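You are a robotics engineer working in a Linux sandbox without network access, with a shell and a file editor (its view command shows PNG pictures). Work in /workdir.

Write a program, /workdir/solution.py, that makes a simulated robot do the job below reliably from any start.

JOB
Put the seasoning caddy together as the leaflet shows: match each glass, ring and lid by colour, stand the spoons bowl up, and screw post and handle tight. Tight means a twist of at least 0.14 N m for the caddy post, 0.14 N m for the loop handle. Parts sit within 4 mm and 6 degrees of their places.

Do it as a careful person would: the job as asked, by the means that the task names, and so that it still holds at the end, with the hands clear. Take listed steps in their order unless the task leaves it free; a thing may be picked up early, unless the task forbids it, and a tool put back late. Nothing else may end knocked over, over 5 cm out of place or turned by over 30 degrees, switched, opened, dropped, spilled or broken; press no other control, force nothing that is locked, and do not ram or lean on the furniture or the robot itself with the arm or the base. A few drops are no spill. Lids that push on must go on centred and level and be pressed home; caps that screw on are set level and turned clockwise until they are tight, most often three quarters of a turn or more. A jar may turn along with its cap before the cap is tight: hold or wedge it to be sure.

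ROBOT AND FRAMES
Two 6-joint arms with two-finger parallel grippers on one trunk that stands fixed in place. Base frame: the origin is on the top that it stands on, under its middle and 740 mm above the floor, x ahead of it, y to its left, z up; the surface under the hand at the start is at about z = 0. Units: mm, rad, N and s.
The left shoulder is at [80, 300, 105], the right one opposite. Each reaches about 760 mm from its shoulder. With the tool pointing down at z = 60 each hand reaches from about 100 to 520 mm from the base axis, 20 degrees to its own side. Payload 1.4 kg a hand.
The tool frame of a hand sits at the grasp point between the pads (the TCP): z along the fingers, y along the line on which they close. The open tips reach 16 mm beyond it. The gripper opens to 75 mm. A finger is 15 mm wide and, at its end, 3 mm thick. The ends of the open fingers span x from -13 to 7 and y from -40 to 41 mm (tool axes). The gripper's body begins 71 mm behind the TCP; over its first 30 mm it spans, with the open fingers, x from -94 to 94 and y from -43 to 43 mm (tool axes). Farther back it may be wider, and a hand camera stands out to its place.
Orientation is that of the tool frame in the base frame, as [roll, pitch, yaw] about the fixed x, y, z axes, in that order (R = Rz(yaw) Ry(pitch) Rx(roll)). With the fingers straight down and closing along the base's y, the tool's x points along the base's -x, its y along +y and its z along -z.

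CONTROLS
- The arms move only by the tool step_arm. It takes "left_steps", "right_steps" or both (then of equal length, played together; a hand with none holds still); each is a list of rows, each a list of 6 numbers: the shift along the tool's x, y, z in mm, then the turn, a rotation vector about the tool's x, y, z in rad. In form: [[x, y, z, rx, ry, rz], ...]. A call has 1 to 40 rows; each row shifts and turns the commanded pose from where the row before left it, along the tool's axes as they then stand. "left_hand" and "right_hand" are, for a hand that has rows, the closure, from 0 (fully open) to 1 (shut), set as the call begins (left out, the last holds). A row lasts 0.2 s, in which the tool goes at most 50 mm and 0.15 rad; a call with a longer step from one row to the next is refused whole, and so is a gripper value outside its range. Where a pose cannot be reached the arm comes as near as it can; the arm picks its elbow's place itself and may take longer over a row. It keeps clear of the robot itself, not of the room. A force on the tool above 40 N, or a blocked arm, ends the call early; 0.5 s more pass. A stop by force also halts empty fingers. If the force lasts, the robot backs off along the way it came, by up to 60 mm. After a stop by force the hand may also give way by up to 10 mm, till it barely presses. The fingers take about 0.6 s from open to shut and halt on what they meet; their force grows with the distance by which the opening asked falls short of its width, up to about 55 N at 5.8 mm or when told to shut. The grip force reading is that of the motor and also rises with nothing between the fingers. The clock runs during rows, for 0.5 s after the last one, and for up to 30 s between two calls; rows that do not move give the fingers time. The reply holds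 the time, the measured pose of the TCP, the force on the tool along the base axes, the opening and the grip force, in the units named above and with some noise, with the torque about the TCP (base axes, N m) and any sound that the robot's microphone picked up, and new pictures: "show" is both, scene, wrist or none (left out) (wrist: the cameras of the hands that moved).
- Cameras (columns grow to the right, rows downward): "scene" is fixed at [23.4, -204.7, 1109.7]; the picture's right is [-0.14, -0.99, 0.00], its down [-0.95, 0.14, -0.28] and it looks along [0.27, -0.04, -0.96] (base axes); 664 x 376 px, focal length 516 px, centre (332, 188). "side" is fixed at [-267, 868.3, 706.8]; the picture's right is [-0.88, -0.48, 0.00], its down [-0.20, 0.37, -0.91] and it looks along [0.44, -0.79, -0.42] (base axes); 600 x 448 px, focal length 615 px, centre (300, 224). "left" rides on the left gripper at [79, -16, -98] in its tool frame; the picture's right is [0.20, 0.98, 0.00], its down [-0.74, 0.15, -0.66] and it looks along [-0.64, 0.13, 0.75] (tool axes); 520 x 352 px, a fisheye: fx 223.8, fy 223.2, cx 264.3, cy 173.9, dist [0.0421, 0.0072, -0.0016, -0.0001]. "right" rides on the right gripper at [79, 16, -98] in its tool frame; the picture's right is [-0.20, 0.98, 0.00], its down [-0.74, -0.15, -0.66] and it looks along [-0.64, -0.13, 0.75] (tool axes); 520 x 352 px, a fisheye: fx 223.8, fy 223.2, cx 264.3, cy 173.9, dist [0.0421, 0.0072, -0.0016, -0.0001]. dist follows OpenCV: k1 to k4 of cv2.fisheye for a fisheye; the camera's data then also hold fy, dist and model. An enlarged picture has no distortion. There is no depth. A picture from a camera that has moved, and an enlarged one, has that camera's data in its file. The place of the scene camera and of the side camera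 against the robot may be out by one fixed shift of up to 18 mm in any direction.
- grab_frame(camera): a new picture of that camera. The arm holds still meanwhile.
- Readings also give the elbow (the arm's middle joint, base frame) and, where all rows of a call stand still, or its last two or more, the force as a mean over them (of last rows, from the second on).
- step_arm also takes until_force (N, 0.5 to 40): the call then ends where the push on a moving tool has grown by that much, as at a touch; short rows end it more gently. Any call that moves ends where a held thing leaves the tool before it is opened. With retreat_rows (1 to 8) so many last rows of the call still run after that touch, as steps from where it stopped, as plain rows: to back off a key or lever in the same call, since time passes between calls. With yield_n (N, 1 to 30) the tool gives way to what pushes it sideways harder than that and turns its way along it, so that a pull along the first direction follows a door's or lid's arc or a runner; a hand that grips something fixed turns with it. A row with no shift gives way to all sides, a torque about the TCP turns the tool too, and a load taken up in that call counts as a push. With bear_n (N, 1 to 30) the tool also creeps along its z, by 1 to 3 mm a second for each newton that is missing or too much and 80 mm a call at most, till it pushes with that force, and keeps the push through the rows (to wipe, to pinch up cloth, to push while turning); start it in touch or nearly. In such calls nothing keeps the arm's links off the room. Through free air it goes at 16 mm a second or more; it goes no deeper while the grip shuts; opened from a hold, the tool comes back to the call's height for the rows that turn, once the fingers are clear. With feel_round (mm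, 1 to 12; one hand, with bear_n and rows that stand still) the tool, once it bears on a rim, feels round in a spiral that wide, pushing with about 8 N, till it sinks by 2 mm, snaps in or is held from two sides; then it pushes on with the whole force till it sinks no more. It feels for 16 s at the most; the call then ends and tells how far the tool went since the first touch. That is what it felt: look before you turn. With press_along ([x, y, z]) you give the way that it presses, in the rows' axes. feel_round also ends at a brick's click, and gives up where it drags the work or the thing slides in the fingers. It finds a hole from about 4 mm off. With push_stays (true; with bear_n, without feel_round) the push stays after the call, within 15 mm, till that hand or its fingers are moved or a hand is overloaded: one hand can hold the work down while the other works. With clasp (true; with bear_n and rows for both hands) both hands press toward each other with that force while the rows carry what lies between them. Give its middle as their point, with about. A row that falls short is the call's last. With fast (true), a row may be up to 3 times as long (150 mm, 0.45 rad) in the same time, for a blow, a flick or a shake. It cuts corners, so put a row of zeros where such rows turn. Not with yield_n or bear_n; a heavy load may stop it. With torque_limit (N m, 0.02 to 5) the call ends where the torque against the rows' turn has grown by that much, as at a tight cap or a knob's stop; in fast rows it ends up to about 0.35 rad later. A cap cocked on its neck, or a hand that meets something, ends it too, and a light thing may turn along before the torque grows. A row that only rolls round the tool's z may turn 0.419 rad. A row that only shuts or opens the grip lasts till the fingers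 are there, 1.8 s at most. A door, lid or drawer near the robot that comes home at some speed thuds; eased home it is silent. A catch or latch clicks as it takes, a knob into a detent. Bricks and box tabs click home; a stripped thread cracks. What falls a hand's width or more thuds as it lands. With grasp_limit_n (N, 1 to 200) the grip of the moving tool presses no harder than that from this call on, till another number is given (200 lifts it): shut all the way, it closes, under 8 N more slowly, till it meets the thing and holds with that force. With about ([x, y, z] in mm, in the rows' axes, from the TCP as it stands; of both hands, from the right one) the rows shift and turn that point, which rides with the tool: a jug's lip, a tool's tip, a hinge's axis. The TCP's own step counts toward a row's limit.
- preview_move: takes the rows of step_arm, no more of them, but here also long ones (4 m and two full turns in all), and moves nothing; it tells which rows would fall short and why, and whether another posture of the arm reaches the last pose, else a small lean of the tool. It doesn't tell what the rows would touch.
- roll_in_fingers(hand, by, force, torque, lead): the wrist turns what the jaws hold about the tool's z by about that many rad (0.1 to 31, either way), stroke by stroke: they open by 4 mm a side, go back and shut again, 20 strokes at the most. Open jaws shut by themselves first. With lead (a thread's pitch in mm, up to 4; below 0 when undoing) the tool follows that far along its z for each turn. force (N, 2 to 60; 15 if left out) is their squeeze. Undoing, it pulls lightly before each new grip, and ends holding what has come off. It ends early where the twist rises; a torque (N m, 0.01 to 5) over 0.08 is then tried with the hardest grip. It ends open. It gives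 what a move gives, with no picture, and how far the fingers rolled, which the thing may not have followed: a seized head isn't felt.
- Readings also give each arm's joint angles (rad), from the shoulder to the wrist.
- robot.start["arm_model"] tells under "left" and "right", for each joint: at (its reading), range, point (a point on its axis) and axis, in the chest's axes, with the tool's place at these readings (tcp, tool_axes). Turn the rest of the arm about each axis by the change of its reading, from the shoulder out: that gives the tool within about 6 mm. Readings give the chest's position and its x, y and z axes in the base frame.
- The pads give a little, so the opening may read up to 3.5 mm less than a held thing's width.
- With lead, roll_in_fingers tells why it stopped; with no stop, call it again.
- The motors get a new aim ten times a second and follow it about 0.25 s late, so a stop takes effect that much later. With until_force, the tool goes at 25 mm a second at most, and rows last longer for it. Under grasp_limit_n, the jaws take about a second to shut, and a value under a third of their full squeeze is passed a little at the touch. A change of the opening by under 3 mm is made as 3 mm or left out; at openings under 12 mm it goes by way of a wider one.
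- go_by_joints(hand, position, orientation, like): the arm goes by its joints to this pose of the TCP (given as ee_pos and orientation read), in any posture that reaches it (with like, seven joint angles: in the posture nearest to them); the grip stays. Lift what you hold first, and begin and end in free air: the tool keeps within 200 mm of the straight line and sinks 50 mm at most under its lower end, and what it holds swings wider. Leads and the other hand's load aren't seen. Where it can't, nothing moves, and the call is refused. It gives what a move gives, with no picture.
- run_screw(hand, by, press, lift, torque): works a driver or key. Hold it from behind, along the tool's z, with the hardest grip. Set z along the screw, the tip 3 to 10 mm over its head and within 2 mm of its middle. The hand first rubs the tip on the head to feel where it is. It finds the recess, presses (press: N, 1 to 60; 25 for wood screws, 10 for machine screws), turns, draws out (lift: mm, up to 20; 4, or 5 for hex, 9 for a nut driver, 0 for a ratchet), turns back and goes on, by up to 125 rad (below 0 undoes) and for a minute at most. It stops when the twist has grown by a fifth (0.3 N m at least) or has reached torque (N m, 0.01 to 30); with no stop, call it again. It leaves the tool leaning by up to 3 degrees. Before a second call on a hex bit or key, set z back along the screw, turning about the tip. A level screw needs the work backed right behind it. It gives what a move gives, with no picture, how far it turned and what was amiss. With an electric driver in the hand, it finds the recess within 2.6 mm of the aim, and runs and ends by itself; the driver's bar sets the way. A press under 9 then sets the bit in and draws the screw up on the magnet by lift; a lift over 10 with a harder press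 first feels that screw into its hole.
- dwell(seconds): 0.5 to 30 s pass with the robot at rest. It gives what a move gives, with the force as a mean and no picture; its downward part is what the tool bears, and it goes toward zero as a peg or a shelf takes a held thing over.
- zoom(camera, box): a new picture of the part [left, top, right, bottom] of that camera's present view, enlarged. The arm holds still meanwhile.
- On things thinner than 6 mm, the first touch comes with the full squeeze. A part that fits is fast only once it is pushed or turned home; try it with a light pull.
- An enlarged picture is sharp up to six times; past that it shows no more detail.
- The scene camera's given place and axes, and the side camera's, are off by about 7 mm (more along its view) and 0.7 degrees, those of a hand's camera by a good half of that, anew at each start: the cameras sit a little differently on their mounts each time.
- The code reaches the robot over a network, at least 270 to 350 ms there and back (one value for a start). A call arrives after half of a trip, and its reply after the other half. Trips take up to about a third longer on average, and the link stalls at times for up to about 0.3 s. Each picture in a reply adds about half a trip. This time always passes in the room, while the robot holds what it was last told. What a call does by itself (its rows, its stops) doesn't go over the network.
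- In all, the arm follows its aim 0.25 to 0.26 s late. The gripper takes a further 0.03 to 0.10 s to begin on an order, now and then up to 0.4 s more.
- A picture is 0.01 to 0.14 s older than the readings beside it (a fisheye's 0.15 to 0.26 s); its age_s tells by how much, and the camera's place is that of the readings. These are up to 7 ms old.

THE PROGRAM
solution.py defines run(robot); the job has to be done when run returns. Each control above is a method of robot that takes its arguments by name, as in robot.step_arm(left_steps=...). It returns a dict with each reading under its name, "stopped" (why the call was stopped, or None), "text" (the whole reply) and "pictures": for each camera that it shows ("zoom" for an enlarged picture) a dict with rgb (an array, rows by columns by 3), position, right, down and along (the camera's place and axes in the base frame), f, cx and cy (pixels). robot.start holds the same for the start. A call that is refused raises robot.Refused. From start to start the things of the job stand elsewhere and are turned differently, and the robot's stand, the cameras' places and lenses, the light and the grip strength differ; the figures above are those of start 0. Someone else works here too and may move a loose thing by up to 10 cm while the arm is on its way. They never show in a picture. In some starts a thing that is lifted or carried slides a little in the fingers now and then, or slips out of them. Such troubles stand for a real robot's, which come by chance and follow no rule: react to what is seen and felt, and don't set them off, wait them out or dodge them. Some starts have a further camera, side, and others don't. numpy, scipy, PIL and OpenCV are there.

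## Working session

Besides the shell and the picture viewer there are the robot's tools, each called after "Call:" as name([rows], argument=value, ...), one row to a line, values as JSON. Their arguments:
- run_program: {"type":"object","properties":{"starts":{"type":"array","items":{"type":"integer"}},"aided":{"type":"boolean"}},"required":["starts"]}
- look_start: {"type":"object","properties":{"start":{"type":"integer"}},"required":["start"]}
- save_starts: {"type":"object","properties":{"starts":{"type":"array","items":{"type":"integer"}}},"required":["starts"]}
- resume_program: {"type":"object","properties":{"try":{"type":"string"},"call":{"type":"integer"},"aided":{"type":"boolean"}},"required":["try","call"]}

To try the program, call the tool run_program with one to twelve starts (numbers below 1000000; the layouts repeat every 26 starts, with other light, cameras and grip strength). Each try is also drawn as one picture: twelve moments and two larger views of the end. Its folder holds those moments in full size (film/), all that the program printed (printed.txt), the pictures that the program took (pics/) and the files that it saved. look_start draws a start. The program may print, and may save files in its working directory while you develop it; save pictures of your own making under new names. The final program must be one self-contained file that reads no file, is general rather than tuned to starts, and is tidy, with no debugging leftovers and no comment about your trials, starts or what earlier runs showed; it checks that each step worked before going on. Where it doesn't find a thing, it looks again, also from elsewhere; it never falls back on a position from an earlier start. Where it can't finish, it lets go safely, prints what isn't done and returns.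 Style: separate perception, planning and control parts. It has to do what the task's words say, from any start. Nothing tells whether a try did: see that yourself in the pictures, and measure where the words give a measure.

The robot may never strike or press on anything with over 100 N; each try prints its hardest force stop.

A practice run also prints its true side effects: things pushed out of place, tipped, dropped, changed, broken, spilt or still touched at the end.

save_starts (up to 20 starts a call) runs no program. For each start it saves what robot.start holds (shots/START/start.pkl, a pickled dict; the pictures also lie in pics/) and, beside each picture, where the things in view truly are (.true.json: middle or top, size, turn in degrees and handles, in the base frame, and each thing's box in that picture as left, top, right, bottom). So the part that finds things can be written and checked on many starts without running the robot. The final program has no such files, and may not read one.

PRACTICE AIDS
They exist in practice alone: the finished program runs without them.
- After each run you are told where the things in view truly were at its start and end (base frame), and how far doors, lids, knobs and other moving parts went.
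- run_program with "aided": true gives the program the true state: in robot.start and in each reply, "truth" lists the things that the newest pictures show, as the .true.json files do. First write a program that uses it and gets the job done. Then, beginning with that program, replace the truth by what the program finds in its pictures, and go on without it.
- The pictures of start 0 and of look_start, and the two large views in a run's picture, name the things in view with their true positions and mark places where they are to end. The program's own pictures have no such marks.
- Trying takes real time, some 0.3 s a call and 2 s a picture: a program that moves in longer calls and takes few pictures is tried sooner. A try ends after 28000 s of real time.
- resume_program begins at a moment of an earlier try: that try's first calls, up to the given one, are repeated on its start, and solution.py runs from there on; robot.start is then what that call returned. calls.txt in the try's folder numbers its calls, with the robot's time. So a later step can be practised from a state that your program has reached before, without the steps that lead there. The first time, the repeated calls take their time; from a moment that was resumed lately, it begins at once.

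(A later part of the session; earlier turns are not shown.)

```bash
cd /workdir && cat src/10_geometry.py src/20_shapes.py
```

```text
"""Assembles the seasoning caddy: ring frame, post, glasses, lids, loop handle, spoons.

Perception  fits 3-D models of the parts to picture edges and keeps one joint estimate of the
            parts' poses and of the errors of arms and cameras.
Planning    chooses arm, grasp and path by reach and clearance.
Control     moves the soft arms accurately, grips, presses and turns.
Job         goes through the leaflet's steps and checks each of them.

Units are mm, rad, N and N m. Poses are 4 x 4 matrices in the base frame.
"""
import copy
import itertools
import math
from dataclasses import dataclass, field

import cv2
import numpy as np
from scipy.spatial import ConvexHull
from scipy.spatial.transform import Rotation

# ======================================================================================
# Geometry and kinematics
# ======================================================================================

DEG = math.pi / 180
HANDS = ("left", "right")


class Trouble(Exception):
    """A step did not work out; the message says what was seen or felt."""


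def norm(vectors):
    return np.linalg.norm(vectors, axis=-1)


def unit(vectors):
    return vectors / (norm(vectors)[..., None] + 1e-12)


def wrap(angle, period=2 * math.pi):
    return (angle + period / 2) % period - period / 2


def shift(x=0.0, y=0.0, z=0.0):
    pose = np.tile(np.eye(4), np.broadcast(x, y, z).shape + (1, 1))
    pose[..., 0, 3], pose[..., 1, 3], pose[..., 2, 3] = x, y, z
    return pose


def turn(axis, angle):
    """Rotation about the axis "x", "y" or "z"; the angle may be an array."""
    i, j = {"x": (1, 2), "y": (2, 0), "z": (0, 1)}[axis]
    pose = np.tile(np.eye(4), np.shape(angle) + (1, 1))
    pose[..., i, i] = pose[..., j, j] = np.cos(angle)
    pose[..., j, i] = np.sin(angle)
    pose[..., i, j] = -np.sin(angle)
    return pose


def twist(step):
    """Pose of a six-number step: a shift, then a rotation vector."""
    step = np.asarray(step, float)
    pose = shift(step[..., 0], step[..., 1], step[..., 2])
    pose[..., :3, :3] = Rotation.from_rotvec(step[..., 3:]).as_matrix()
    return pose


def inverse(pose):
    return np.linalg.inv(pose)


def step_between(start, end):
    """The six-number step, in the axes of start, that leads to end."""
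    relative = inverse(start) @ end
    return np.r_[relative[:3, 3], Rotation.from_matrix(relative[:3, :3]).as_rotvec()]


def blend(start, end, share):
    return start @ twist(step_between(start, end) * share)


def apply(pose, points):
    return np.asarray(points, float) @ np.swapaxes(pose[..., :3, :3], -1, -2) + (
        pose[:3, 3] if pose.ndim == 2 else pose[..., None, :3, 3])


def adjoint(pose):
    """Carries a small step from the pose's own axes to those of its parent."""
    matrix = np.kron(np.eye(2), pose[:3, :3])
    matrix[:3, 3:] = np.cross(pose[:3, 3], pose[:3, :3], axisb=0, axisc=0)
    return matrix


def yaw_of(pose):
    return math.atan2(pose[1, 0], pose[0, 0])


def slant_of(pose):
    """Angle between the pose's z axis and the vertical."""
    return math.acos(np.clip(pose[2, 2], -1, 1))


def is_lying(pose):
    return slant_of(pose) > 14 * DEG


POINTING_DOWN = np.diag([-1.0, 1.0, -1.0, 1.0])


def attitude(heading, tilt=0.0, lean=0.0):
    """Tool orientation. Heading runs from the camera to the fingers, tilt swings the fingers
    that way from straight down, and lean swings them sideways."""
    return turn("z", heading) @ turn("y", -np.asarray(tilt)) @ turn("x", lean) @ POINTING_DOWN


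class Kinematics:
    """One six-joint arm: swivel, shoulder, elbow, wrist pitch, wrist lean and roll."""

    UPPER_ARM, FOREARM, WRIST = 264.0, np.array([245.0, 0.0, 60.0]), 74.0
    TOOL = shift(-44.0, 0.0, -166.3) @ POINTING_DOWN
    LOW = np.array([-2.583, -1.536, 0.59, -1.536, 0.035, -2.059])
    HIGH = np.array([3.019, 2.059, 3.054, 1.536, 3.107, 2.059])

    def __init__(self, hand):
        self.sign = -1 if hand == "left" else 1
        self.base = np.array([60.0, -300.0 * self.sign, 105.0])

    def links(self, joints):
        """Poses at the six joints and, last, of the tool."""
        q = np.moveaxis(np.asarray(joints, float), -1, 0)
        steps = (shift(*self.base) @ turn("z", self.sign * q[0]),
                 shift(20.0) @ turn("y", q[1]),
                 shift(z=self.UPPER_ARM) @ turn("y", q[2] - math.pi / 2),
                 shift(*self.FOREARM) @ turn("y", q[3] - math.pi / 2),
                 shift(z=-self.WRIST) @ turn("x", -self.sign * (q[4] - math.pi / 2)),
                 turn("z", -self.sign * q[5]),
                 self.TOOL)
        return list(itertools.accumulate(steps, np.matmul))

    def tool(self, joints):
        return self.links(joints)[-1]

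    def axes(self, joints):
        """A point on each joint's axis, the axes' directions, and the tool pose."""
        links = self.links(joints)
        directions = [self.sign * links[0][:3, 2], *(link[:3, 1] for link in links[1:4]),
                      -self.sign * links[4][:3, 0], -self.sign * links[5][:3, 2]]
        return np.array([link[:3, 3] for link in links[:6]]), np.array(directions), links[6]

    def joints(self, tool, longest=515.0):
        """Joint angles for tool poses. A wrist farther from the shoulder than longest is drawn in."""
        wrist = tool @ inverse(self.TOOL)
        x, y, z = np.moveaxis(wrist[..., :3, 3] - self.base, -1, 0)
        swivel = np.arctan2(y, x)
        rest = turn("z", -swivel) @ wrist
        pitch = np.arctan2(rest[..., 0, 2], rest[..., 2, 2])
        lean = -np.arcsin(np.clip(rest[..., 1, 2], -1, 1))
        roll = np.arctan2(rest[..., 1, 0], rest[..., 1, 1])
        out = np.hypot(x, y) - 20.0 + self.WRIST * np.sin(pitch)
        up = z + self.WRIST * np.cos(pitch)
        out, up = np.array([out, up]) * np.minimum(1, longest / np.hypot(out, up))
        span, upper, fore = np.hypot(out, up), self.UPPER_ARM, norm(self.FOREARM)
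        spread = np.arccos(np.clip((upper**2 + span**2 - fore**2) / (2 * upper * span), -1, 1))
        shoulder = np.arctan2(out, up) - spread
        forearm = math.atan2(self.FOREARM[2], self.FOREARM[0]) - np.arctan2(
            up - upper * np.cos(shoulder), out - upper * np.sin(shoulder))
        return np.stack([self.sign * swivel, shoulder, forearm - shoulder + math.pi / 2,
                         pitch - forearm + math.pi / 2, math.pi / 2 - self.sign * lean,
                         -self.sign * roll], axis=-1)

    def margin(self, joints):
        """How far the joints are from their nearest limit; the elbow's keeps it from straightening."""
        return np.minimum(joints - self.LOW, self.HIGH - joints).min(axis=-1)

    def limited(self, tool, margin):
        """Joint angles for tool poses, held back from their limits by a margin."""
        return np.clip(self.joints(tool, 508.0 - 50 * margin), self.LOW + margin, self.HIGH - margin)

    def weight_torques(self, joints, payload):
        """Torque of the arm's own weight and of a payload (kg) about each joint."""
        points, directions, tool = self.axes(joints)
        masses = np.array([1.2, 1.0, 0.45, 0.4, 0.8, payload])
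        centres = np.array([points[1:3].mean(0), points[2:4].mean(0), points[3], points[4],
                            apply(tool, [-35, 0, -100]), tool[:3, 3]])
        return np.array([
            np.cross(centres[first:] - point, [0, 0, -0.00981]) @ direction @ masses[first:]
            for first, point, direction in zip((0, 0, 1, 2, 4, 4), points, directions)])

    def bearing(self, place):
        """Direction from the arm's base to a place."""
        return math.atan2(place[1] - self.base[1], place[0] - self.base[0])


KINEMATICS = {hand: Kinematics(hand) for hand in HANDS}


# ======================================================================================
# Models of the parts
# ======================================================================================

# Materials; from STEEL on their colour is too changeable to vouch for an edge.
(TABLE, WOOD, RED, GREEN, YELLOW, WHITE, HOLE, HAND,
 STEEL, CHILLI, SUGAR, VINEGAR, FISH_SAUCE, MIRROR) = MATERIALS = range(14)
COLOURS = {"red": RED, "white": WHITE, "green": GREEN, "yellow": YELLOW}
FILLINGS = {RED: CHILLI, WHITE: SUGAR, GREEN: VINEGAR, YELLOW: FISH_SAUCE}


class Lathe:
    """A solid of revolution. The profile runs up the outside and holds (radius, height,
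    material up to the next point); frame places the solid's axes in the part."""

    def __init__(self, profile, frame=np.eye(4), squash=1.0):
        self.rigid = frame
        self.frame = frame @ np.diag([1.0, squash, 1.0, 1.0])
        self.to_own = inverse(self.frame)
        corners = np.array([point[:2] for point in profile], float)
        self.start, self.end = corners[:-1], corners[1:]
        self.materials = np.array([point[2] for point in profile[:-1]])
        self.low, self.high = np.minimum(self.start, self.end), np.maximum(self.start, self.end)

    def cast(self, eye, rays):
        """Where each ray first meets the solid, in ray lengths, and the material there."""
        x, y, z = apply(self.to_own, eye)
        dx, dy, dz = (rays @ self.to_own[:3, :3].T).T[:, :, None]
        widening, rise = (self.end - self.start).T
        flat = np.abs(rise) < 1e-6
        slope = widening / np.where(flat, 1.0, rise)
        radius = self.start[:, 0] + slope * (z - self.start[:, 1])
        a = dx**2 + dy**2 - (slope * dz)**2
        b = dx * x + dy * y - radius * slope * dz
        with np.errstate(all="ignore"):
            root = np.sqrt(b**2 - a * (x**2 + y**2 - radius**2))
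            depth = (self.start[:, 1] - z) / dz
            reach = np.hypot(x + depth * dx, y + depth * dy)
            hit = flat & (depth > 0) & (reach >= self.low[:, 0]) & (reach <= self.high[:, 0])
            depth = np.where(hit, depth, np.inf)
            for other in ((-b - root) / a, (-b + root) / a):
                height = z + other * dz
                hit = ~flat & (other > 0) & (height >= self.low[:, 1]) & (height <= self.high[:, 1])
                depth = np.where(hit & (other < depth), other, depth)
        return depth.min(axis=1), self.materials[depth.argmin(axis=1)]

    def outline(self, eye, spacing):
        """Points and tangents of the lines that may show as edges from the eye."""
        eye = apply(self.to_own, eye)
        widening, rise = (self.end - self.start).T
        points, tangents = [], []
        for k, (radius, height) in enumerate(self.start):
            if radius > 0:
                angle = np.linspace(0, 2 * math.pi, max(12, int(6.3 * radius / spacing)), False)
                cos, sin = np.cos(angle), np.sin(angle)
                facing = [rise[n] * (eye[0] * cos + eye[1] * sin - radius)
                          > widening[n] * (eye[2] - height) for n in (k - 1, k)]
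                border = self.materials[k - 1] != self.materials[k]
                shows = (facing[0] != facing[1]) | (border & facing[0])
                points.append(np.c_[radius * cos, radius * sin, height + 0 * cos][shows])
                tangents.append(np.c_[-sin, cos, 0 * cos][shows])
            if abs(rise[k]) > 1e-6:
                slope = widening[k] / rise[k]
                cosine = (radius + slope * (eye[2] - height)) / (norm(eye[:2]) + 1e-9)
                count = round(abs(rise[k]) / spacing) if abs(cosine) < 1 else 0
                for side in (-1, 1) if count else ():
                    angle = math.atan2(eye[1], eye[0]) + side * math.acos(cosine)
                    out = np.array([math.cos(angle), math.sin(angle), 0.0])
                    along = slope * out + [0, 0, 1]
                    points.append(radius * out + [0, 0, height]
                                  + np.outer((np.arange(count) + 0.5) / count * rise[k], along))
                    tangents.append(np.tile(along, (count, 1)))
        return apply(self.frame, np.vstack(points)), np.vstack(tangents) @ self.frame[:3, :3].T

    def surface(self):
        """Points spread over the surface, and their materials."""
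        points, materials = [], []
        for start, end, material in zip(self.start, self.end, self.materials):
            count = math.ceil(norm(end - start) / 12)
            for share in (np.arange(count) + 0.5) / count:
                radius, height = start + share * (end - start)
                angle = np.linspace(0, 2 * math.pi, int(np.clip(radius / 1.8, 3, 16)), False)
                points += [(radius * math.cos(a), radius * math.sin(a), height) for a in angle]
                materials += [material] * len(angle)
        return apply(self.frame, points), np.array(materials)

    def distance(self, points):
        """Distance to the solid, taken as a stack of full discs."""
        own = apply(inverse(self.rigid), points)
        radius, height = norm(own[:, :2])[:, None], own[:, 2:]
        walls = self.end[:, 1] > self.start[:, 1]
        out = radius - self.high[walls, 0]
        beyond = np.maximum(self.low[walls, 1] - height, height - self.high[walls, 1])
        return np.where((out > 0) & (beyond > 0), np.hypot(out, beyond),
                        np.maximum(out, beyond)).min(axis=1)


class Block:
    """A convex solid of one material, given by its corners."""

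    def __init__(self, corners, material):
        self.corners, self.material = np.array(corners, float), material
        hull = ConvexHull(self.corners)
        self.planes, self.faces = hull.equations, hull.simplices
        self.creases = [(face, other, *np.intersect1d(self.faces[face], self.faces[other]))
                        for face, others in enumerate(hull.neighbors)
                        for other in others if other > face]

    def cast(self, eye, rays):
        closing = rays @ self.planes[:, :3].T
        with np.errstate(all="ignore"):
            depth = -(self.planes @ np.r_[eye, 1]) / closing
        enter = np.where(closing < 0, depth, 0).max(axis=1)
        leave = np.where(closing > 0, depth, np.inf).min(axis=1)
        return np.where(enter < leave, enter, np.inf), np.full(len(rays), self.material)

    def outline(self, eye, spacing):
        facing = self.planes @ np.r_[eye, 1] > 0
        points, tangents = [np.empty((0, 3))], [np.empty((0, 3))]
        for face, other, first, last in self.creases:
            if facing[face] != facing[other]:
                along = self.corners[last] - self.corners[first]
                count = math.ceil(norm(along) / spacing)
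                points.append(self.corners[first]
                              + np.outer((np.arange(count) + 0.5) / count, along))
                tangents.append(np.tile(unit(along), (count, 1)))
        return np.vstack(points), np.vstack(tangents)

    def surface(self):
        shares = np.array([(a, b, 9 - a - b) for a in (1, 4, 7) for b in (1, 4, 7) if a + b < 9])
        points = (shares / 9 @ self.corners[self.faces]).reshape(-1, 3)
        return points, np.full(len(points), self.material)

    def distance(self, points):
        return (points @ self.planes[:, :3].T + self.planes[:, 3]).max(axis=1)


class Shape:
    """A rigid part made of several solids."""

    def __init__(self, *solids):
        self.solids = solids
        surfaces = [solid.surface() for solid in solids]
        self.points, self.materials = (np.concatenate(column) for column in zip(*surfaces))
        extent = np.vstack([self.points] + [s.corners for s in solids if isinstance(s, Block)])
        self.centre = (extent.min(axis=0) + extent.max(axis=0)) / 2
        self.radius = norm(extent - self.centre).max() + 3

    def cast(self, eye, rays):
        depth, material = np.full(len(rays), np.inf), np.full(len(rays), TABLE)
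        near = np.flatnonzero(norm(np.cross(unit(rays), self.centre - eye)) < self.radius)
        for solid in self.solids if len(near) else ():
            own_depth, own_material = solid.cast(eye, rays[near])
            closer = own_depth < depth[near]
            depth[near[closer]], material[near[closer]] = own_depth[closer], own_material[closer]
        return depth, material

    def outline(self, eye, spacing):
        lines = [solid.outline(eye, spacing) for solid in self.solids]
        return (np.vstack(column) for column in zip(*lines))

    def distance(self, points):
        return np.min([solid.distance(points) for solid in self.solids], axis=0)


def box(length, width, height, material):
    return Block(list(itertools.product((-length / 2, length / 2), (-width / 2, width / 2),
                                        (0, height))), material)


def ring_solid(colour, place):
    corners = [(28.6, 24), (33, 24), (33, 36), (30.3, 36), (28.6, 34.3), (28.6, 24)]
    return Lathe([(*corner, colour) for corner in corners], shift(*place))


def tube_solid(place):
    return Lathe([(0, 0, MIRROR), (10.5, 0, MIRROR), (10.5, 38, WHITE), (6.5, 38, WHITE),
                  (5, 36.3, HOLE), (5, 3, HOLE), (0, 3, HOLE)], shift(*place))


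def glass_shape(colour):
    filling = FILLINGS[colour]
    return Shape(Lathe([(0, 8.2, filling), (22.4, 8.2, filling), (24.4, 57, filling),
                        (0, 57, filling)]),
                 Lathe([(26.9, 59.2, colour), (27.3, 59.2, colour), (27.3, 73.8, colour),
                        (26.9, 73.8, colour), (26.9, 59.2, colour)]))


def lid_shape(colour):
    corners = [(0, 0), (23, 0), (23, 7), (28.5, 7), (28.5, 10), (9.5, 16), (9.5, 27), (7.5, 29),
               (0, 29)]
    return Shape(Lathe([(*corner, colour) for corner in corners]))


def fingers_shape(opening):
    """Both fingers in tool axes, as slices that are each convex."""
    solids = []
    for side in (-1, 1):
        sections = [[(x, side * (opening / 2 + y), z)
                     for x, y in ((near, 0), (far, 0), (far, thin), (near, thick))]
                    for z, near, far, thick, thin in FINGER]
        solids += [Block(lower + upper, HAND) for lower, upper in zip(sections, sections[1:])]
    return Shape(*solids)


def arm_shapes(hand, tool):
    """The links of an arm, roughly, in the base frame."""
    kinematics, cube = KINEMATICS[hand], np.array(list(itertools.product((-36, 36), repeat=3)))
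    joints = [link[:3, 3] for link in kinematics.links(kinematics.joints(tool))[1:5]]
    ends = [kinematics.base * [1, 1, 0], *joints, *apply(tool, [(-30, 0, -30), (70, 0, -100)])]
    return [Shape(Block(np.vstack([a + cube, b + cube]), HAND)) for a, b in zip(ends, ends[1:])]


# Cross-sections of a finger: z, x of its camera side and far side, thickness at these two.
FINGER = ((16, 6.5, -6.4, 2.8, 2), (-8, 6.5, -23.6, 7, 2), (-34, 6.5, -42.5, 16.6, 2.5),
          (-56, 6.5, -92, 25, 8))
GRIP_POINT = np.array([1.0, 0.0, 13.0])
PALM = Shape(Block(list(itertools.product((-94, 8), (-62, 62), (-90, -54))), HAND))

FOOT_TOP, STUD_TOP, HUB_TOP, TUBE_TOP, RING_TOP = 16.0, 80.0, 52.0, 38.0, 36.0
GLASS_TOP, PLUG_DEPTH, POST_SHOULDER, POST_TOP, LOOP_CENTRE = 76.0, 7.0, 52.0, 64.0, 47.0
STAND_TOP, STAND_PLACE, RACK_TOP, RACK_FLOOR, TUBE_FLOOR = 12.0, 47.5, 32.0, 5.0, 3.0
RINGS = {"red": (33, 33), "white": (33, -33), "green": (-33, 33), "yellow": (-33, -33)}
TUBES = ((64, 0), (0, 64), (0, -64), (-64, 0))
RACK_HOLES, THREAD_PITCH, THREAD_START = (-90, -30, 30, 90), 1.25, 5.0

FOOT = Shape(Lathe([(0, 0, WOOD), (86.8, 0, WOOD), (86.8, 13.6, WOOD), (84.3, FOOT_TOP, WOOD),
                    (3.9, FOOT_TOP, MIRROR), (3.9, 68, STEEL), (3.9, 79, STEEL),
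                    (3, STUD_TOP, STEEL), (0, STUD_TOP, STEEL)]))
FRAME = Shape(*(ring_solid(COLOURS[colour], place) for colour, place in RINGS.items()),
              *(tube_solid(place) for place in TUBES),
              Lathe([(4.4, 0, MIRROR), (13.5, 0, MIRROR), (13.5, HUB_TOP, WHITE),
                     (4.4, HUB_TOP, HOLE), (4.4, 0, HOLE)]))
POST = Shape(Lathe([(0, 0, MIRROR), (10.85, 0, MIRROR), (10.85, 49.5, MIRROR),
                    (9.3, POST_SHOULDER, STEEL), (3.9, POST_SHOULDER, MIRROR), (3.9, 63, MIRROR),
                    (3, POST_TOP, STEEL), (0, POST_TOP, STEEL)]))
HANDLE = Shape(Lathe([(0, 0, MIRROR), (10.9, 0, MIRROR), (10.9, 14, STEEL), (6.9, 21, STEEL),
                      (0, 21, STEEL)]),
               Lathe([(24.4 + 4.5 * math.cos(a), 4.5 * math.sin(a), STEEL)
                      for a in np.linspace(0, 2 * math.pi, 17)],
                     shift(z=LOOP_CENTRE) @ turn("x", math.pi / 2), squash=1.02))
SPOON = Shape(Lathe([(0, 0, WOOD), (4.35, 0, WOOD), (4.35, 69, WOOD), (2, 70, MIRROR),
                     (2, 85, MIRROR), (0, 85, MIRROR)]),
              Lathe([(11 * math.sin(a), 99.3 - 15.8 * math.cos(a), MIRROR)
                     for a in np.linspace(0, math.pi, 13)], squash=0.26))
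STAND = Shape(box(178, 75, STAND_TOP, WOOD))
RACK = Shape(box(234, 60, RACK_TOP, WOOD))
LEAFLET = Shape(Block([(x + back, y, z) for x, z in ((0, 0), (147, 266)) for y in (-209, 209)
                       for back in (0, 3)], WHITE))
```

```bash
cd /workdir && cat src/30_vision.py
```

```text
# ======================================================================================
# Perception: pictures, and models fitted to their edges
# ======================================================================================

def soft(value, width):
    """Smooth step from 0 to 1 where the value passes zero."""
    return 0.5 + 0.5 * np.tanh(value / (2 * width))


def sample(image, pixels):
    pixels = np.asarray(pixels, np.float32) - 0.5
    return cv2.remap(image, pixels, None, cv2.INTER_LINEAR, borderMode=cv2.BORDER_REPLICATE)


def colour_tones(rgb):
    """Redness, blueness and brightness, each as a logarithm."""
    red, green, blue = cv2.split(np.log(rgb + np.float32(8)))
    return np.dstack([red - green, blue - green, green])


def table_tone(rgb, otherwise=(-0.28, 0.0, 4.85)):
    """Colour tone of the blue-green table, which serves as the picture's white balance."""
    tones = colour_tones(rgb[::3, ::3].astype(np.float32)).reshape(-1, 3)
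    table = tones[(tones[:, 0] < -0.12) & (tones[:, 0] > -0.6) & (np.abs(tones[:, 1]) < 0.17)]
    return np.median(table, axis=0) if len(table) > 0.06 * len(tones) else np.array(otherwise)


def material_maps(rgb, table):
    """For each material, how well each pixel's colour fits it."""
    red, blue, bright = cv2.split((colour_tones(rgb) - table).astype(np.float32))
    maps = np.zeros((len(MATERIALS),) + red.shape, np.float32)
    grey = soft(red - 0.12, 0.03) * soft(0.44 - red, 0.04) * soft(0.16 - np.abs(blue), 0.04)
    maps[TABLE] = soft(0.13 - np.abs(red), 0.03) * soft(0.15 - np.abs(blue), 0.04)
    maps[WOOD] = (soft(red - 0.33, 0.04) * soft(1.05 - red, 0.06) * soft(-blue - 0.1, 0.03)
                  * soft(blue + 0.58, 0.05))
    maps[RED] = soft(red - 0.7, 0.1) * soft(blue + 0.2, 0.05)
    maps[GREEN] = soft(0.05 - red, 0.05) * soft(-blue - 0.22, 0.05)
    maps[YELLOW] = soft(red - 0.2, 0.05) * soft(-blue - 0.55, 0.07) * soft(0.8 - red, 0.06)
    maps[WHITE] = maps[STEEL] = maps[SUGAR] = grey * soft(bright - 0.12, 0.07)
    maps[CHILLI] = soft(red - 0.55, 0.05) * soft(-blue - 0.31, 0.03) * soft(-bright - 0.15, 0.07)
    maps[VINEGAR] = soft(0.33 - red, 0.04) * soft(red + 0.15, 0.06) * soft(-blue - 0.2, 0.04)
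    maps[FISH_SAUCE] = (soft(red - 0.34, 0.02) * soft(1.0 - red, 0.06) * soft(blue + 0.31, 0.03)
                        * soft(-bright, 0.07))
    maps[HOLE] = soft(-bright - 0.75, 0.1)
    maps[HAND] = grey * soft(-bright, 0.07)
    return maps


class Lens:
    """Pinhole or fisheye projection from camera axes to pixels."""

    def __init__(self, focal, centre, size, distortion=None):
        self.focal, self.centre = np.array(focal, float), np.array(centre, float)
        self.size, self.distortion = np.array(size), distortion

    @classmethod
    def of(cls, picture):
        return cls((picture["f"], picture.get("fy", picture["f"])), (picture["cx"], picture["cy"]),
                   picture["rgb"].shape[1::-1], picture.get("dist"))

    def project(self, points):
        if self.distortion is None:
            return points[..., :2] / np.maximum(points[..., 2:], 1e-3) * self.focal + self.centre
        across = norm(points[..., :2]) + 1e-9
        angle = np.arctan2(across, points[..., 2])
        bent = angle * np.polyval([*self.distortion[::-1], 1], angle**2)
        return points[..., :2] * (bent / across)[..., None] * self.focal + self.centre

    def shows(self, pixels, border=3):
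        return ((pixels > border) & (pixels < self.size - border)).all(axis=-1)


class View:
    """A picture, prepared for finding edges between materials. settled holds whatever has been
    brought up to date with it."""

    def __init__(self, rgb, lens, table):
        self.rgb, self.lens, self.table, self.settled = rgb, lens, table, set()
        self.smooth = cv2.GaussianBlur(rgb.astype(np.float32), (0, 0), 0.8)
        self.stack = np.vstack(material_maps(self.smooth, table))

    def reduced(self, factor):
        if factor == 1:
            return self
        rgb = cv2.resize(self.rgb, None, fx=1 / factor, fy=1 / factor, interpolation=cv2.INTER_AREA)
        lens = Lens(self.lens.focal / factor, self.lens.centre / factor, rgb.shape[1::-1],
                    self.lens.distortion)
        return View(rgb, lens, self.table)

    @property
    def maps(self):
        return self.stack.reshape(len(MATERIALS), *self.rgb.shape[:2])

    def without(self, scene, clutter=0.0):
        """A copy for seeking: blind to the clutter and to these (shape, pose in camera axes)
        pairs, and taking all that is not table for possible metal."""
        keep = np.ones(self.rgb.shape[:2], np.float32) - clutter
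        for shape, pose in scene:
            points = apply(pose, shape.points * 1.1 - shape.centre * 0.1)
            if points[:, 2].min() > 20:
                cv2.fillConvexPoly(keep, cv2.convexHull(self.lens.project(points).astype(np.int32)), 0)
        maps = self.maps.copy()
        maps[MIRROR] = maps[STEEL] = 1 - maps[TABLE]
        view = copy.copy(self)
        view.stack = np.vstack(maps * keep)
        return view

    def likeness(self, materials, pixels):
        """How much the pixels (one row for each material given) look like that material."""
        pixels = np.clip(pixels, 1, self.lens.size - 1)
        pixels[..., 1] += materials[:, None] * self.lens.size[1]
        return sample(self.stack, pixels)

    def evidence(self, edges, pixels, reach):
        """Colour contrast across the edges at the pixels (a row for each edge), and the
        agreement, from 0 to 1, of the colours on its two sides with the model."""
        normal = edges.normals[:, None].astype(np.float32)
        pixels = pixels.astype(np.float32)
        contrast = norm(sample(self.smooth, pixels + reach * normal)
                        - sample(self.smooth, pixels - reach * normal))
        before, after = pixels - 2.5 * normal, pixels + 2.5 * normal
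        inner = self.likeness(edges.inner, before) * (1 - self.likeness(edges.inner, after))
        outer = self.likeness(edges.outer, after) * (1 - self.likeness(edges.outer, before))
        vague = ((edges.inner >= STEEL) | (edges.inner == edges.outer))[:, None]
        trust = np.where(vague | (edges.outer != TABLE)[:, None], 0.7, 0.25)
        agreement = np.maximum(np.maximum(inner, trust * outer), np.where(vague, 0.3, 0.03))
        return contrast, agreement * self.lens.shows(pixels)


def paste_tile(mosaic, lens, picture):
    """Draws an enlarged picture into a mosaic of the same camera, at the mosaic's brightness."""
    own = Lens.of(picture)
    scale = lens.focal / own.focal
    matrix = np.c_[np.diag(scale), lens.centre - 0.5 - scale * (own.centre - 0.5)]
    size = tuple(int(side) for side in lens.size)
    tile = cv2.warpAffine(picture["rgb"], matrix, size, borderMode=cv2.BORDER_REPLICATE)
    inside = cv2.warpAffine(np.ones(own.size[::-1], np.float32), matrix, size) > 0.99
    gain = np.median(mosaic[inside]) / max(np.median(tile[inside]), 1)
    mosaic[inside] = np.clip(tile[inside] * gain, 0, 255)


@dataclass
class Edges:
    """Points on a part's visible edges, with the materials on their two sides."""
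    points: np.ndarray
    pixels: np.ndarray
    normals: np.ndarray
    inner: np.ndarray
    outer: np.ndarray


def cast_rays(scene, rays):
    """Nearest hit of camera rays on (shape, pose in camera axes) pairs."""
    depth, material = np.full(len(rays), np.inf), np.full(len(rays), TABLE)
    for shape, pose in scene:
        own_depth, own_material = shape.cast(-pose[:3, 3] @ pose[:3, :3], rays @ pose[:3, :3])
        material = np.where(own_depth < depth, own_material, material)
        depth = np.minimum(depth, own_depth)
    return depth, material


def visible_edges(lens, shape, pose, scene, spacing=4.0):
    """The edges that a part at this pose (camera axes) shows among the other things."""
    pixel_size = norm(apply(pose, shape.centre)) / lens.focal[0]
    points, tangents = shape.outline(inverse(pose)[:3, 3], spacing * pixel_size)
    rays = apply(pose, points)
    inside = lens.shows(lens.project(rays)) & (rays[:, 2] > 0)
    points, rays, tangents = points[inside], rays[inside], tangents[inside] @ pose[:3, :3].T
    aside = unit(np.cross(tangents, rays)) * norm(rays)[:, None] / lens.focal[0]
    level = 1 - 0.7 / norm(rays)
    (depth_a, material_a), (depth_b, material_b) = (
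        cast_rays([(shape, pose)], rays + sign * aside) for sign in (1, -1))
    flip = depth_a < depth_b
    aside[flip] *= -1
    inner, outer = np.where(flip, material_a, material_b), np.where(flip, material_b, material_a)
    far = np.maximum(depth_a, depth_b)
    keep = np.flatnonzero((far > level) & (inner != outer))
    behind, background = cast_rays(scene, rays[keep] + 2 * aside[keep])
    outer[keep] = np.where(behind < far[keep], background, outer[keep])
    covered = np.minimum(behind, cast_rays(scene, rays[keep] - 2 * aside[keep])[0])
    keep = keep[covered > level[keep] - 3 / norm(rays[keep])]
    pixels = lens.project(rays[keep])
    normals = unit(lens.project(rays[keep] + 0.01 * tangents[keep]) - pixels) @ [[0, -1], [1, 0]]
    normals *= np.sign(((lens.project(rays[keep] + aside[keep]) - pixels) * normals).sum(1))[:, None]
    return Edges(points[keep], pixels, normals, inner[keep], outer[keep])


def edge_motion(lens, edges, pose):
    """How far each edge moves along its normal for a small step of the part."""
    moved = lens.project(apply(pose @ twist(np.eye(6) * 1e-4), edges.points))
    return ((moved - edges.pixels) * edges.normals).sum(axis=-1).T / 1e-4


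@dataclass
class Fit:
    """What one picture says of a part's pose in camera axes.

    quality is the share of the model's edges that were found. information and pull describe
    the measurement alone, as a Gaussian over steps from the fitted pose."""
    pose: np.ndarray
    quality: float = 0.0
    information: np.ndarray = None
    pull: np.ndarray = None


def rough_fit(view, shape, pose, covariance, scene):
    """Tries many poses drawn from the expected spread and closes in on the best one."""
    random = np.random.default_rng(0)
    root = np.linalg.cholesky(covariance)
    best = np.zeros((1, 6))
    for count, spread in ((5000, 1.5), (2000, 0.35), (1000, 0.12)):
        centre = pose @ twist(root @ best[0])
        edges = visible_edges(view.lens, shape, centre, scene, spacing=3.0)
        if len(edges.points) < 8:
            return centre
        few = random.permutation(len(edges.points))[:110]
        edges = Edges(*(column[few] for column in vars(edges).values()))
        draws = best[random.integers(len(best), size=count)] + spread * random.normal(size=(count, 6))
        draws[:len(best)] = best
        pixels = view.lens.project(apply(pose @ twist(draws @ root.T), edges.points))
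        contrast, agreement = view.evidence(edges, pixels.swapaxes(0, 1), 1.5)
        score = (agreement * contrast / (contrast + 25)).mean(axis=0)
        best = draws[np.argsort(0.01 * score.max() * (draws**2).sum(axis=1) - score)[:12]]
    return pose @ twist(root @ best[0])


def match_edges(view, edges, tolerance):
    """Offset along its normal to the picture edge that suits each model edge, and its weight."""
    offsets = np.arange(-2.5 * tolerance - 1, 2.5 * tolerance + 1.01, 0.5)
    pixels = edges.pixels[:, None] + edges.normals[:, None] * offsets[:, None]
    contrast, agreement = view.evidence(edges, pixels, 0.5)
    before, here, after = contrast[:, :-2], contrast[:, 1:-1], contrast[:, 2:]
    peak = (here >= before) & (here > after)
    exact = offsets[1:-1] + 0.25 * peak * (before - after) / np.minimum(
        before - 2 * here + after, -1e-6)
    weight = peak * agreement[:, 1:-1] * here / (here + 12) * np.exp(-0.5 * (exact / tolerance)**2)
    rows, best = np.arange(len(weight)), weight.argmax(axis=1)
    return exact[rows, best], weight[rows, best]


def fit_shape(view, shape, expected, covariance, scene):
    """Fits a part's model to the picture, near its expected pose (camera axes).

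    A seventh unknown swells the outline evenly, so that blur does not pass for nearness."""
    edges = visible_edges(view.lens, shape, expected, scene)
    if len(edges.points) < 12:
        return Fit(expected)
    motion = edge_motion(view.lens, edges, expected)
    spread = math.sqrt(np.einsum("ij,jk,ik->i", motion, covariance, motion).max())
    pose, tolerance = expected, max(2.0, 1.5 * spread)
    if spread > 3:
        size = shape.radius * view.lens.focal[0] / norm(apply(expected, shape.centre))
        factor = int(np.clip(min(size / 45, spread / 4), 1, 4))
        pose = rough_fit(view.reduced(factor), shape, expected, covariance, scene)
        tolerance = 2.0 + 1.5 * factor
    prior = np.zeros((7, 7))
    prior[:6, :6], prior[6, 6] = np.linalg.inv(covariance), 1 / 0.35**2
    for tolerance in np.geomspace(tolerance, 1.3, 3 + int(tolerance / 2.5)):
        edges = visible_edges(view.lens, shape, pose, scene)
        if len(edges.points) < 12:
            return Fit(expected)
        offsets, weights = match_edges(view, edges, tolerance)
        motion = np.c_[edge_motion(view.lens, edges, pose), np.ones(len(offsets))]
        noise = (0.25 * tolerance)**2 * max(1.0, weights.sum() / 25)
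        strayed, step = np.r_[step_between(expected, pose), 0], np.zeros(7)
        for _ in range(6):
            misfit = offsets - motion @ step
            weighted = motion.T * weights / (1 + (misfit / (0.4 * tolerance))**2) / noise
            step = np.linalg.solve(weighted @ motion + prior, weighted @ offsets - prior @ strayed)
        pose = pose @ twist(step[:6])
    needed = np.where((edges.inner >= STEEL) | (edges.inner == edges.outer), 0.06, 0.1)
    quality = np.mean((weights > needed) & (np.abs(misfit) < 1.0))
    joint = weighted @ motion
    information = joint[:6, :6] - np.outer(joint[6, :6], joint[6, :6]) / (joint[6, 6] + prior[6, 6])
    return Fit(pose, quality, information, weighted[:6] @ (offsets - motion @ step))


def colour_agreement(view, shape, pose, scene):
    """How well the colours in the picture suit a part at this pose (camera axes), 0 to 1."""
    rays = apply(pose, shape.points)
    pixels = view.lens.project(rays)
    depth, materials = cast_rays([(shape, pose)], rays)
    seen = view.lens.shows(pixels) & (depth < cast_rays(scene, rays)[0]) & (materials != HOLE)
    return view.likeness(materials[seen], pixels[seen, None]).mean() if seen.any() else 0.0


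def table_around(view, shape, pose, scene):
    """The share of a part's outline at which the table shows where it should, 0 to 1."""
    edges = visible_edges(view.lens, shape, pose, scene)
    free = edges.outer == TABLE
    beside = (edges.pixels + 8 * view.lens.focal[0] / norm(pose[:3, 3]) * edges.normals)[free, None]
    return view.likeness(edges.outer[free], beside).mean() if free.sum() > 12 else 0.0


def colour_candidates(view, camera, shape, rests, area, count):
    """Places where the colours suit the part lying in one of the rest poses.

    area is (x_min, x_max, y_min, y_max). Gives up to count poses, the likeliest first."""
    random = np.random.default_rng(0)
    known = np.flatnonzero(shape.materials != HOLE)
    known = known[np.resize(random.permutation(len(known)), 48)]
    stride = float(np.clip(shape.radius / 8, 4, 16))
    places = np.mgrid[area[0]:area[1]:stride, area[2]:area[3]:stride, 0:1].reshape(3, -1).T
    to_camera = inverse(camera)
    places = places[view.lens.shows(view.lens.project(apply(to_camera, places)))]
    materials, scores = shape.materials[known], []
    if not len(places):
        return []
    offsets = (places @ to_camera[:3, :3].T).astype(np.float32)

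    def likeness(points):
        points = apply(to_camera, points).astype(np.float32)
        return np.concatenate([
            view.likeness(materials, view.lens.project(points[:, None] + part)).mean(axis=0)
            for part in np.array_split(offsets, len(offsets) // 20000 + 1)])

    for rest in rests:
        core, centre = apply(rest, shape.points[known]), apply(rest, shape.centre)
        outward = unit((core - centre) * [1, 1, 0])
        extent = ((apply(rest, shape.points) - centre) @ outward.T).max(axis=0)
        halo = core + outward * (extent + 14 - ((core - centre) * outward).sum(axis=1))[:, None]
        scores.append(likeness(core) - 0.8 * likeness(halo))
    score, best_rest, found = np.max(scores, axis=0), np.argmax(scores, axis=0), []
    while len(found) < count and score.max() > 0.04:
        best = score.argmax()
        found.append(shift(*places[best]) @ rests[best_rest[best]])
        score[norm(places - places[best]) < max(25.0, 0.5 * shape.radius)] = 0
    return found
```

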